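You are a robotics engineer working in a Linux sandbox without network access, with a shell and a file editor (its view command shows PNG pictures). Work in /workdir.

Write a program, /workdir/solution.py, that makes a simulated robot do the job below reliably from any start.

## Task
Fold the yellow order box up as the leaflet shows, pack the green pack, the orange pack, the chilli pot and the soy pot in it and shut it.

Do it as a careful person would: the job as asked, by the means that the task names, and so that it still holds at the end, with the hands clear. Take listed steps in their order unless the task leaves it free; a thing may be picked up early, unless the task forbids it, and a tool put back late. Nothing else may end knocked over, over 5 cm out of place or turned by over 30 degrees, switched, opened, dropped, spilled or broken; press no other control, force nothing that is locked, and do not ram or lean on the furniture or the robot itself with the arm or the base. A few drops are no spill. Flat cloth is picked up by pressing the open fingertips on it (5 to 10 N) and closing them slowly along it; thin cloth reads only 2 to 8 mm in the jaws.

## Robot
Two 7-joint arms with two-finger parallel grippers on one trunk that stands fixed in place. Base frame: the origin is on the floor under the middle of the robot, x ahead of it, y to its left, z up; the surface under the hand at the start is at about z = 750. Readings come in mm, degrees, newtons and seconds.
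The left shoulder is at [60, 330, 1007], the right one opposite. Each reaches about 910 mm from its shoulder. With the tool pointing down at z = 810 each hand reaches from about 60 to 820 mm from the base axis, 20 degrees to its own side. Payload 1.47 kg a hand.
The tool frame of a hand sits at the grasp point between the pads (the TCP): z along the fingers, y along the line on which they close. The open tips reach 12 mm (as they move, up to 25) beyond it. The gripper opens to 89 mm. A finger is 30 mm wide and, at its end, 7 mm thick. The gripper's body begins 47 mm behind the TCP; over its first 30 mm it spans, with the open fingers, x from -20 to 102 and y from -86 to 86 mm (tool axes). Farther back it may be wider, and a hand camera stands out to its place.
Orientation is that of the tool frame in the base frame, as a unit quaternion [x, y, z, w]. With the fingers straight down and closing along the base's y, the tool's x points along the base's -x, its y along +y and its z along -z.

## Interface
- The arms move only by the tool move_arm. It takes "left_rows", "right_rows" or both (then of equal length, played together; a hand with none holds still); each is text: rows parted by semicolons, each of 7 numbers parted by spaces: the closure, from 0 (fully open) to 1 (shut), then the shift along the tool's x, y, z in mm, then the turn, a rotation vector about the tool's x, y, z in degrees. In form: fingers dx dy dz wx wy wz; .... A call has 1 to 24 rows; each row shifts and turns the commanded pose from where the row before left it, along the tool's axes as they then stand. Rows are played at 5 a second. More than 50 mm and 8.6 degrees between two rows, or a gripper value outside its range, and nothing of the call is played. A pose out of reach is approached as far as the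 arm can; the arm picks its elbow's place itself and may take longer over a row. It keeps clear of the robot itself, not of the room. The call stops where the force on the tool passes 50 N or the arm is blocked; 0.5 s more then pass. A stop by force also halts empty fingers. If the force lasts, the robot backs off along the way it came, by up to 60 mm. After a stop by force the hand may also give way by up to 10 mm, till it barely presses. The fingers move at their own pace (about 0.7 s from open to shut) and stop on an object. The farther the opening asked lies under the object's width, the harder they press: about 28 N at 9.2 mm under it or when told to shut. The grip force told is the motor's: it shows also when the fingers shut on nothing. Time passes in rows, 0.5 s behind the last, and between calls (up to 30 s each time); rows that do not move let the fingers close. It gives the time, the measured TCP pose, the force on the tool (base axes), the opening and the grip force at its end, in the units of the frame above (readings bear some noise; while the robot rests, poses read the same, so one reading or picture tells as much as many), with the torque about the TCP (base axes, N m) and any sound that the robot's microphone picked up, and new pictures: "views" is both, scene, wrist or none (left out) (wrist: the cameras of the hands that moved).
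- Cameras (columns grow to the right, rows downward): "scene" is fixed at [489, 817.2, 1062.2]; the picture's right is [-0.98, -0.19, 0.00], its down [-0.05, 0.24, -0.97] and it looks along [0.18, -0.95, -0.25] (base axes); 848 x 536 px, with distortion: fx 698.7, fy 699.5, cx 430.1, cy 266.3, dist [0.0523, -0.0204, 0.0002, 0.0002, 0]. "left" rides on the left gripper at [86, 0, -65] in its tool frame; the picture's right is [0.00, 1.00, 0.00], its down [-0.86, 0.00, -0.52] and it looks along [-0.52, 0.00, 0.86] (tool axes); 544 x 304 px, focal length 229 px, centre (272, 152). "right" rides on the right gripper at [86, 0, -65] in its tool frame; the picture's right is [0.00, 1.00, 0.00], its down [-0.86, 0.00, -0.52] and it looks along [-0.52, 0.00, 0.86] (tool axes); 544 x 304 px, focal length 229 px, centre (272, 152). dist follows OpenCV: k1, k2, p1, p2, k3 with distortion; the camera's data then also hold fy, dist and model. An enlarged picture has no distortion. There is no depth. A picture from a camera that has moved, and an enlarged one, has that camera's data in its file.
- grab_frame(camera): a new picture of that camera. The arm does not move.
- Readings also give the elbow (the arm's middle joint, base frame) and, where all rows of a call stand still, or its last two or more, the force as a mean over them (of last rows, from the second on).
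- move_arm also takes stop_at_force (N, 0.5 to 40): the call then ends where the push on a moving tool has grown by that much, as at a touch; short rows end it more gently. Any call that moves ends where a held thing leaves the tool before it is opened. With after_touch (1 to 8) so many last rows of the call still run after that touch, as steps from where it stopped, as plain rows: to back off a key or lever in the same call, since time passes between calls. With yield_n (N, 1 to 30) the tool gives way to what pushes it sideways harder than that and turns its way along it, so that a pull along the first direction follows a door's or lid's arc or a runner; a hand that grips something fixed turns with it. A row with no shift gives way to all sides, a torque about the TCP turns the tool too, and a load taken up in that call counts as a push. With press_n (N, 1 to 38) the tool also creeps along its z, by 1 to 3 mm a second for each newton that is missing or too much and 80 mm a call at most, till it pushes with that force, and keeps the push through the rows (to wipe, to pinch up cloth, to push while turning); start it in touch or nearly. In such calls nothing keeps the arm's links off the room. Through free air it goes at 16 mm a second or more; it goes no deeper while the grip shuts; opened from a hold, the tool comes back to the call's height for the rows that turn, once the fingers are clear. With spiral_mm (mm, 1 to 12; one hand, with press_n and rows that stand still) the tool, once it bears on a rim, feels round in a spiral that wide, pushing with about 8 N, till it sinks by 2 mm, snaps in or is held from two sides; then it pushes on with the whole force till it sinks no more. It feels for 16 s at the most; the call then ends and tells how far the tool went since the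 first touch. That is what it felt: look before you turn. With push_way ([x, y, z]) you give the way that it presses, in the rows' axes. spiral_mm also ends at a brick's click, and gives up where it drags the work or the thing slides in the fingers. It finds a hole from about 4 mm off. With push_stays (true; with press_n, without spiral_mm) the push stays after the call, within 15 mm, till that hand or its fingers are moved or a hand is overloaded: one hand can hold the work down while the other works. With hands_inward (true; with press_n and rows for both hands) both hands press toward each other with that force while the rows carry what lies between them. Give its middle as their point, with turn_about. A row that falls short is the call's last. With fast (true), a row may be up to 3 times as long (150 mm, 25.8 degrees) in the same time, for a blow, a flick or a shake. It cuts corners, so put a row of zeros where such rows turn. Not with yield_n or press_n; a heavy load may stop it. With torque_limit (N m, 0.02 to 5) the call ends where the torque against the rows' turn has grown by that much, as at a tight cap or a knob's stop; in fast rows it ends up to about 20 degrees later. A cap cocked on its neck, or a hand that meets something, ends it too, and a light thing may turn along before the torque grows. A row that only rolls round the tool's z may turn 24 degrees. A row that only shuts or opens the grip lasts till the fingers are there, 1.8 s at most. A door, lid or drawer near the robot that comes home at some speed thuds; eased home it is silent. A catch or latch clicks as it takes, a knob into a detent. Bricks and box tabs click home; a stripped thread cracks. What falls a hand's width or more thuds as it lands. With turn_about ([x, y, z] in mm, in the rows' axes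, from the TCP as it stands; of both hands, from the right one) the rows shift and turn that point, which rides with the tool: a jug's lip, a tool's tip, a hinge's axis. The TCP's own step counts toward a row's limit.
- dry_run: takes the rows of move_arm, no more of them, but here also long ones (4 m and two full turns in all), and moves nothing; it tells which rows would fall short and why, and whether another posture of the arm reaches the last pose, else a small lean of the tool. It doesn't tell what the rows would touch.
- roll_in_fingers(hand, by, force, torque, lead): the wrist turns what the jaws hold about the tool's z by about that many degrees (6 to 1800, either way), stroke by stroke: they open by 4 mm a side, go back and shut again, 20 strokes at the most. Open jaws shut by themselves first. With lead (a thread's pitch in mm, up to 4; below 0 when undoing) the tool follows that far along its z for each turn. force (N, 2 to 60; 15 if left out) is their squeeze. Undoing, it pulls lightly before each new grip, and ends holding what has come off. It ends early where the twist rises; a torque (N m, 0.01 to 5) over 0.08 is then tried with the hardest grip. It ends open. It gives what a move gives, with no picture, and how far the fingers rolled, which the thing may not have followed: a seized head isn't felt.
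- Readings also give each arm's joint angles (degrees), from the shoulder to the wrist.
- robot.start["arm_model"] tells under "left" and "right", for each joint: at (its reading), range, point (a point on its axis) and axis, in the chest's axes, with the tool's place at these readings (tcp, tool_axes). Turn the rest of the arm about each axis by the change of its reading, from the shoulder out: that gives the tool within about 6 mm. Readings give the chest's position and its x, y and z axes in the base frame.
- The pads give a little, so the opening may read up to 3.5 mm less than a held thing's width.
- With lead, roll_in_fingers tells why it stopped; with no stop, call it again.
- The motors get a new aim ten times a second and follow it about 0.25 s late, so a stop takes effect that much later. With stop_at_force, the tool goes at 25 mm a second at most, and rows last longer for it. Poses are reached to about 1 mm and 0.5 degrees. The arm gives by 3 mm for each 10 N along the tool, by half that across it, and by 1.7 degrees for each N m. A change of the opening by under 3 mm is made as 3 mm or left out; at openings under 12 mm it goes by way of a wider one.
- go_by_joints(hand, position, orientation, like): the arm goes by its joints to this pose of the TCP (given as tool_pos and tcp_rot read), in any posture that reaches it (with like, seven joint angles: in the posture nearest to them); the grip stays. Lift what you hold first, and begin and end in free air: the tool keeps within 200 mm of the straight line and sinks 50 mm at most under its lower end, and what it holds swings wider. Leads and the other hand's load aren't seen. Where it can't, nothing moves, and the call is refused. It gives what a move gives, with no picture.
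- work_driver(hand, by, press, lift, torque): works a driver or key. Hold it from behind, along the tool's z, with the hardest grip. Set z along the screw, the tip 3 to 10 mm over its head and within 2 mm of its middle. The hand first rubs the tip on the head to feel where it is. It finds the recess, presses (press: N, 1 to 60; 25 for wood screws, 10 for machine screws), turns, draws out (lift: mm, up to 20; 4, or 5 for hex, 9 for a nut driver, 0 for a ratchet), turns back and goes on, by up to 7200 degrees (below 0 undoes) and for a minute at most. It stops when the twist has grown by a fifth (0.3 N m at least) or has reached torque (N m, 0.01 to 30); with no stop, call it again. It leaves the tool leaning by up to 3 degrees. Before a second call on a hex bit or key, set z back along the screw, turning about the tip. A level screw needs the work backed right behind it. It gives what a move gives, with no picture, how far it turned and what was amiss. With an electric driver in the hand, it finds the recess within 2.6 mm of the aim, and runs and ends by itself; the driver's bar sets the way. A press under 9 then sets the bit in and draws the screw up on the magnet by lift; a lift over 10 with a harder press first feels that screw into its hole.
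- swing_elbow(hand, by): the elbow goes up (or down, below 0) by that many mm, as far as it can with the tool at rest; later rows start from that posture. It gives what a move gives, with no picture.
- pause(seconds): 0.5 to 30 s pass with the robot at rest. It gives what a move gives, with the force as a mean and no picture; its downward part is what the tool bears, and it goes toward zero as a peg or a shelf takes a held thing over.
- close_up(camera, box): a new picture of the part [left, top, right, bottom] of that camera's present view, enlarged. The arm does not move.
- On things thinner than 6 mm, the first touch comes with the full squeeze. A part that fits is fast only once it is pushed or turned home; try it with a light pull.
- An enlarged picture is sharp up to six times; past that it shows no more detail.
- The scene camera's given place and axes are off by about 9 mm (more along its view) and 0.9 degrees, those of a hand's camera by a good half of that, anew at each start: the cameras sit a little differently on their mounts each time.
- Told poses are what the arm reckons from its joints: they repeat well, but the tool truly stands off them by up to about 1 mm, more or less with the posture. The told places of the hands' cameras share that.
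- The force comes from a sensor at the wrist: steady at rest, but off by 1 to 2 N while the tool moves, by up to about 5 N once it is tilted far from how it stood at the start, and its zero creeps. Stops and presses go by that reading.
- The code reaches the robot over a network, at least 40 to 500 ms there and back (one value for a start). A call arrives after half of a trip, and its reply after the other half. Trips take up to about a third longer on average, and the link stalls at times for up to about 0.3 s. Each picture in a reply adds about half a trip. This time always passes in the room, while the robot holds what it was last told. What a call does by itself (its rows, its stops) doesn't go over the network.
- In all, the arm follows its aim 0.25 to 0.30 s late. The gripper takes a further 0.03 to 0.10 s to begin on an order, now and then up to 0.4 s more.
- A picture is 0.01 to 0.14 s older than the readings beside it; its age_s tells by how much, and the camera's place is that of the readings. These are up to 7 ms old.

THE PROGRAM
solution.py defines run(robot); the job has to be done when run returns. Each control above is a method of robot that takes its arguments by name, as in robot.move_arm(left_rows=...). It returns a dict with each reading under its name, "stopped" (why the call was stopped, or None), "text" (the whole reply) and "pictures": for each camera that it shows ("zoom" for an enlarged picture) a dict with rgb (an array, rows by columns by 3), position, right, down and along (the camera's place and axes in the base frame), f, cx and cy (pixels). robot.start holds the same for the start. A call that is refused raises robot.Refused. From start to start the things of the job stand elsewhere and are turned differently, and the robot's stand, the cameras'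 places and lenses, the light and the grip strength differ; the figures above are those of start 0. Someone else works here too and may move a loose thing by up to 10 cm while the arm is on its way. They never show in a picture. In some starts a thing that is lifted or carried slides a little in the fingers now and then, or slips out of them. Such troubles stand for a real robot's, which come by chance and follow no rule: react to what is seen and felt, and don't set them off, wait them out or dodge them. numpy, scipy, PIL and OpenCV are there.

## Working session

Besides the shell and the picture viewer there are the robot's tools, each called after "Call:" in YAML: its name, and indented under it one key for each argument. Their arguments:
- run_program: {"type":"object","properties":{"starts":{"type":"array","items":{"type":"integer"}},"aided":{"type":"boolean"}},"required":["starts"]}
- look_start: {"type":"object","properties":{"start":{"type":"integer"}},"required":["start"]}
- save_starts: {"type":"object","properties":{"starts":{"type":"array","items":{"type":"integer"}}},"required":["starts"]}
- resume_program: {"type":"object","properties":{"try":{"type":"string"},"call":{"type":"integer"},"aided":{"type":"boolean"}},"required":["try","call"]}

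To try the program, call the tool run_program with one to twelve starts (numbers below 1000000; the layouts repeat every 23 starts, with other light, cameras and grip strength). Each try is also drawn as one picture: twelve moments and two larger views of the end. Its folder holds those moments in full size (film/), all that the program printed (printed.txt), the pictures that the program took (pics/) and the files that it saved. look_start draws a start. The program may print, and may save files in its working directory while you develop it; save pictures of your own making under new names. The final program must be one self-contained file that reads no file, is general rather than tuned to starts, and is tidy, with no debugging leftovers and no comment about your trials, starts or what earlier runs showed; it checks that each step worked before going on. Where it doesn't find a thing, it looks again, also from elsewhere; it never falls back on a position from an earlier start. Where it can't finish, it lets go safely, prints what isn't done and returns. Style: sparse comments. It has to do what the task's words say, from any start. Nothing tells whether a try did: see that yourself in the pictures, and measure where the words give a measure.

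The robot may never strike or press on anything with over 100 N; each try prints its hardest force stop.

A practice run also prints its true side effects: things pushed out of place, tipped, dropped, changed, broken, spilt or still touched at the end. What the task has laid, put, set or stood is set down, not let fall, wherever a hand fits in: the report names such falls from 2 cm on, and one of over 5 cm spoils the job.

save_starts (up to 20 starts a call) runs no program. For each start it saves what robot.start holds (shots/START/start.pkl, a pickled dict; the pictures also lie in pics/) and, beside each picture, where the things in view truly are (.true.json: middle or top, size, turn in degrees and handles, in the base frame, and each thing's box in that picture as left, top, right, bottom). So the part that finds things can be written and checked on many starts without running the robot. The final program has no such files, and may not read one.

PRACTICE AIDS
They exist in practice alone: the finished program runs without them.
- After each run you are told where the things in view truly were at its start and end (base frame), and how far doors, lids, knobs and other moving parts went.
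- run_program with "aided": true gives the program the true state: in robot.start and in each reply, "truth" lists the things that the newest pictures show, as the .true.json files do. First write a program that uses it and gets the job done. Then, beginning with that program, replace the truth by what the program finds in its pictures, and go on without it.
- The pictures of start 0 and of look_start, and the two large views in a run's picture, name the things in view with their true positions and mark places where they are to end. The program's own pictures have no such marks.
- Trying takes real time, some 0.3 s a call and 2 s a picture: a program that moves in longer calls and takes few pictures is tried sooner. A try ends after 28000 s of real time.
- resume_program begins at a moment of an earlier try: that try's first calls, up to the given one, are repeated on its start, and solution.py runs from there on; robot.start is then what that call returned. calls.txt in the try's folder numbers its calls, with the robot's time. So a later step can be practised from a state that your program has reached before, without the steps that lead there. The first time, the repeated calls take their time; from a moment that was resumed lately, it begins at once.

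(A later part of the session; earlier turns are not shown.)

View /workdir/tmp/070_contents.png

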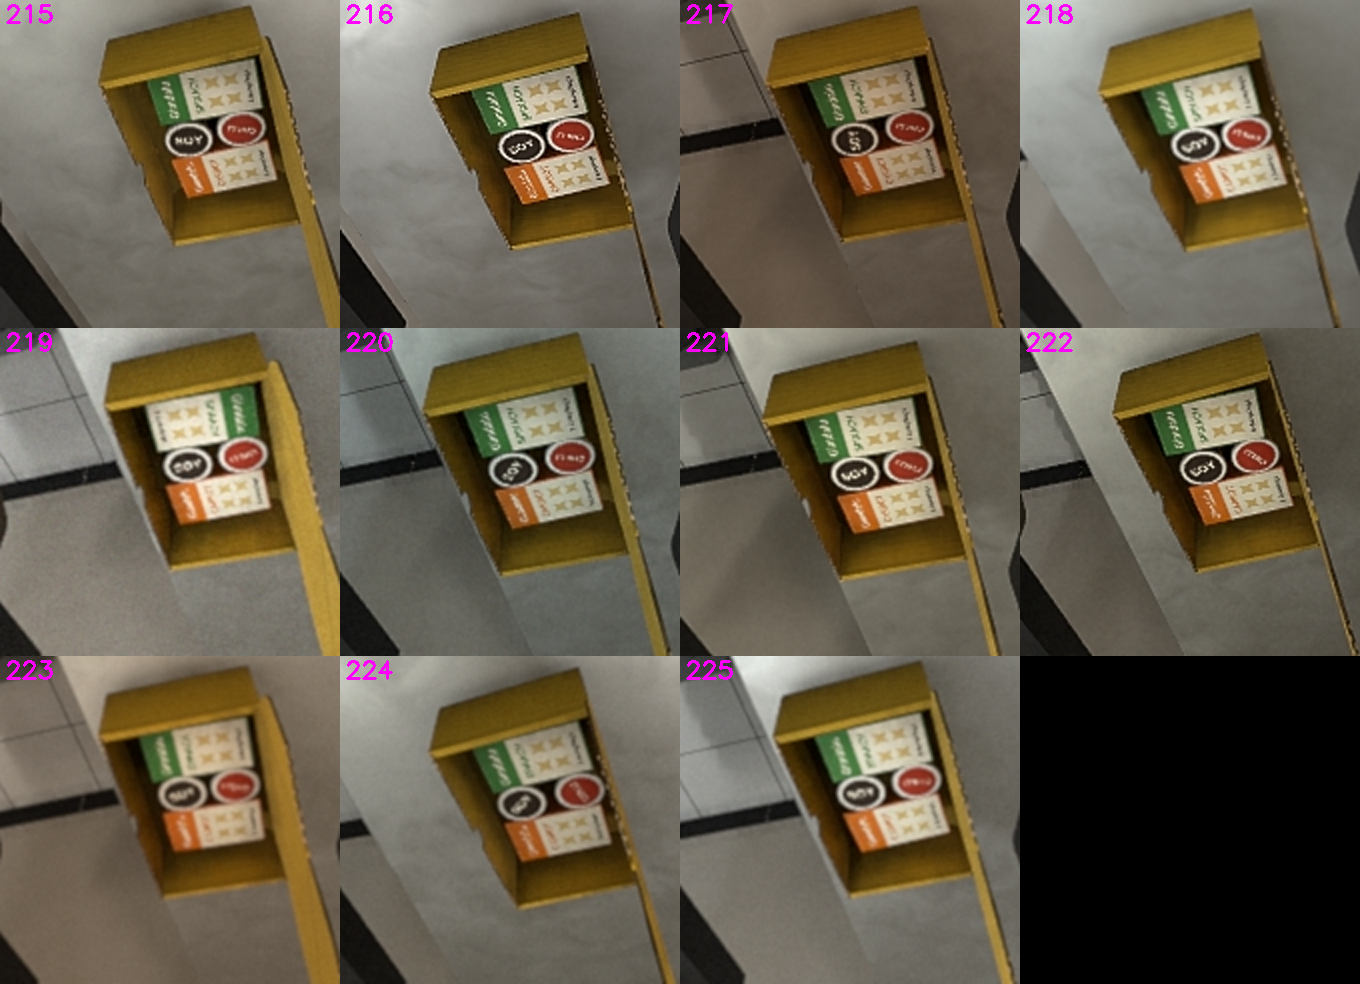

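View /workdir/tmp/070_lids.png

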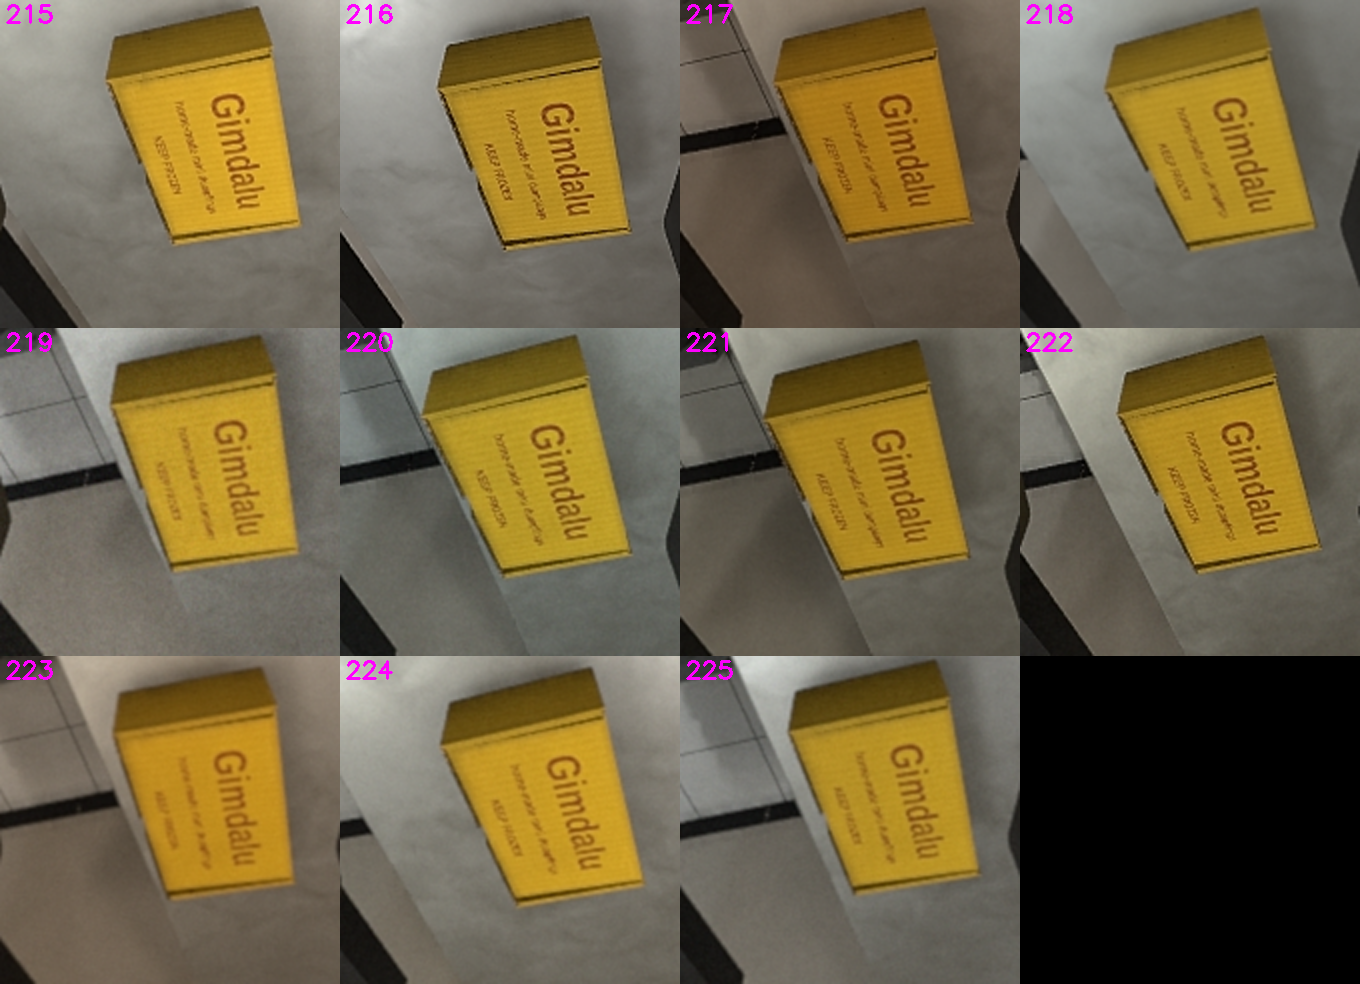

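View /workdir/runs/070_start224/film.png

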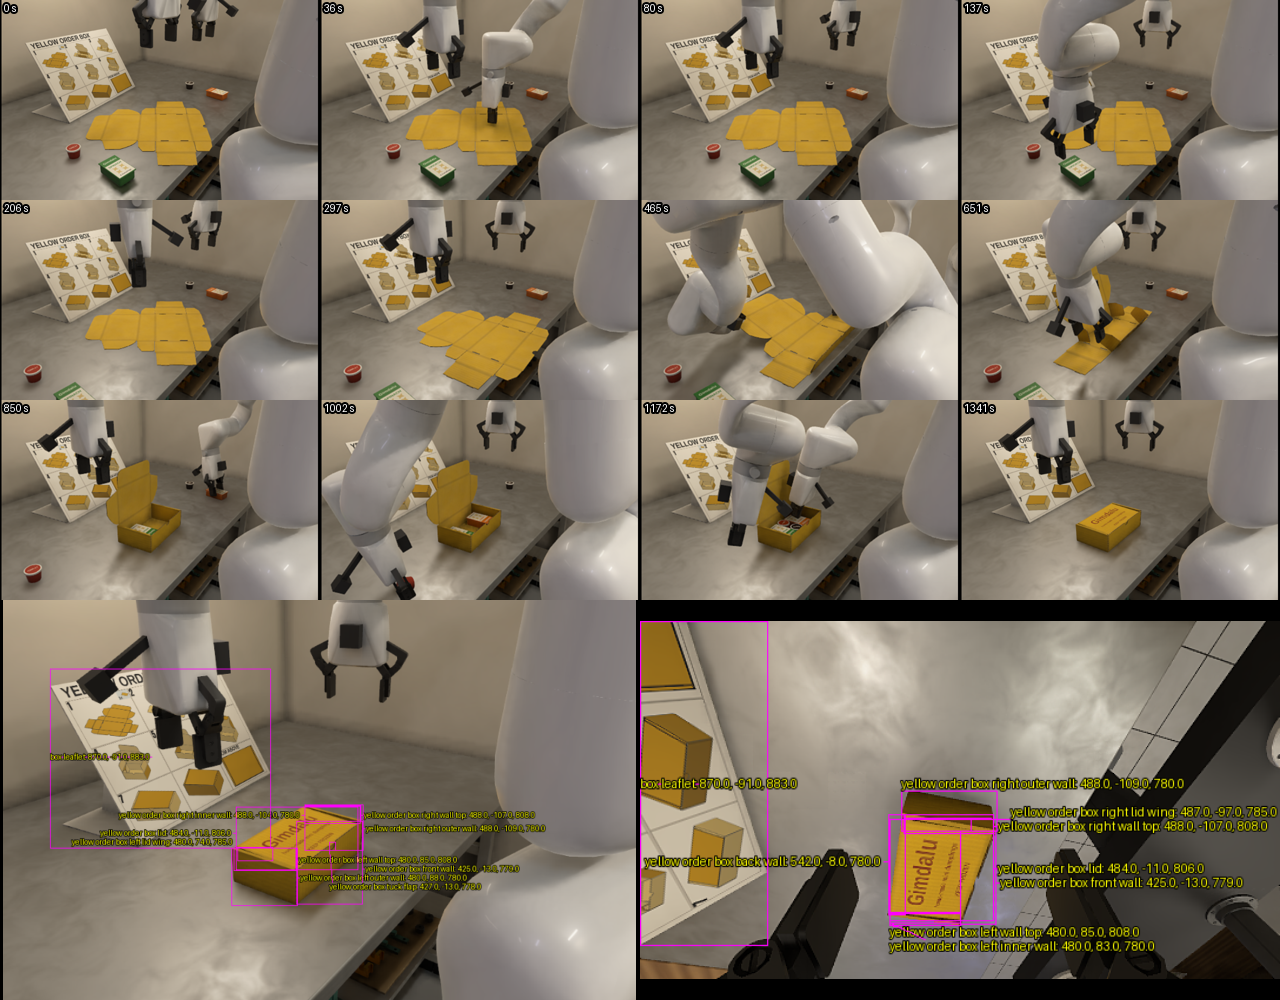

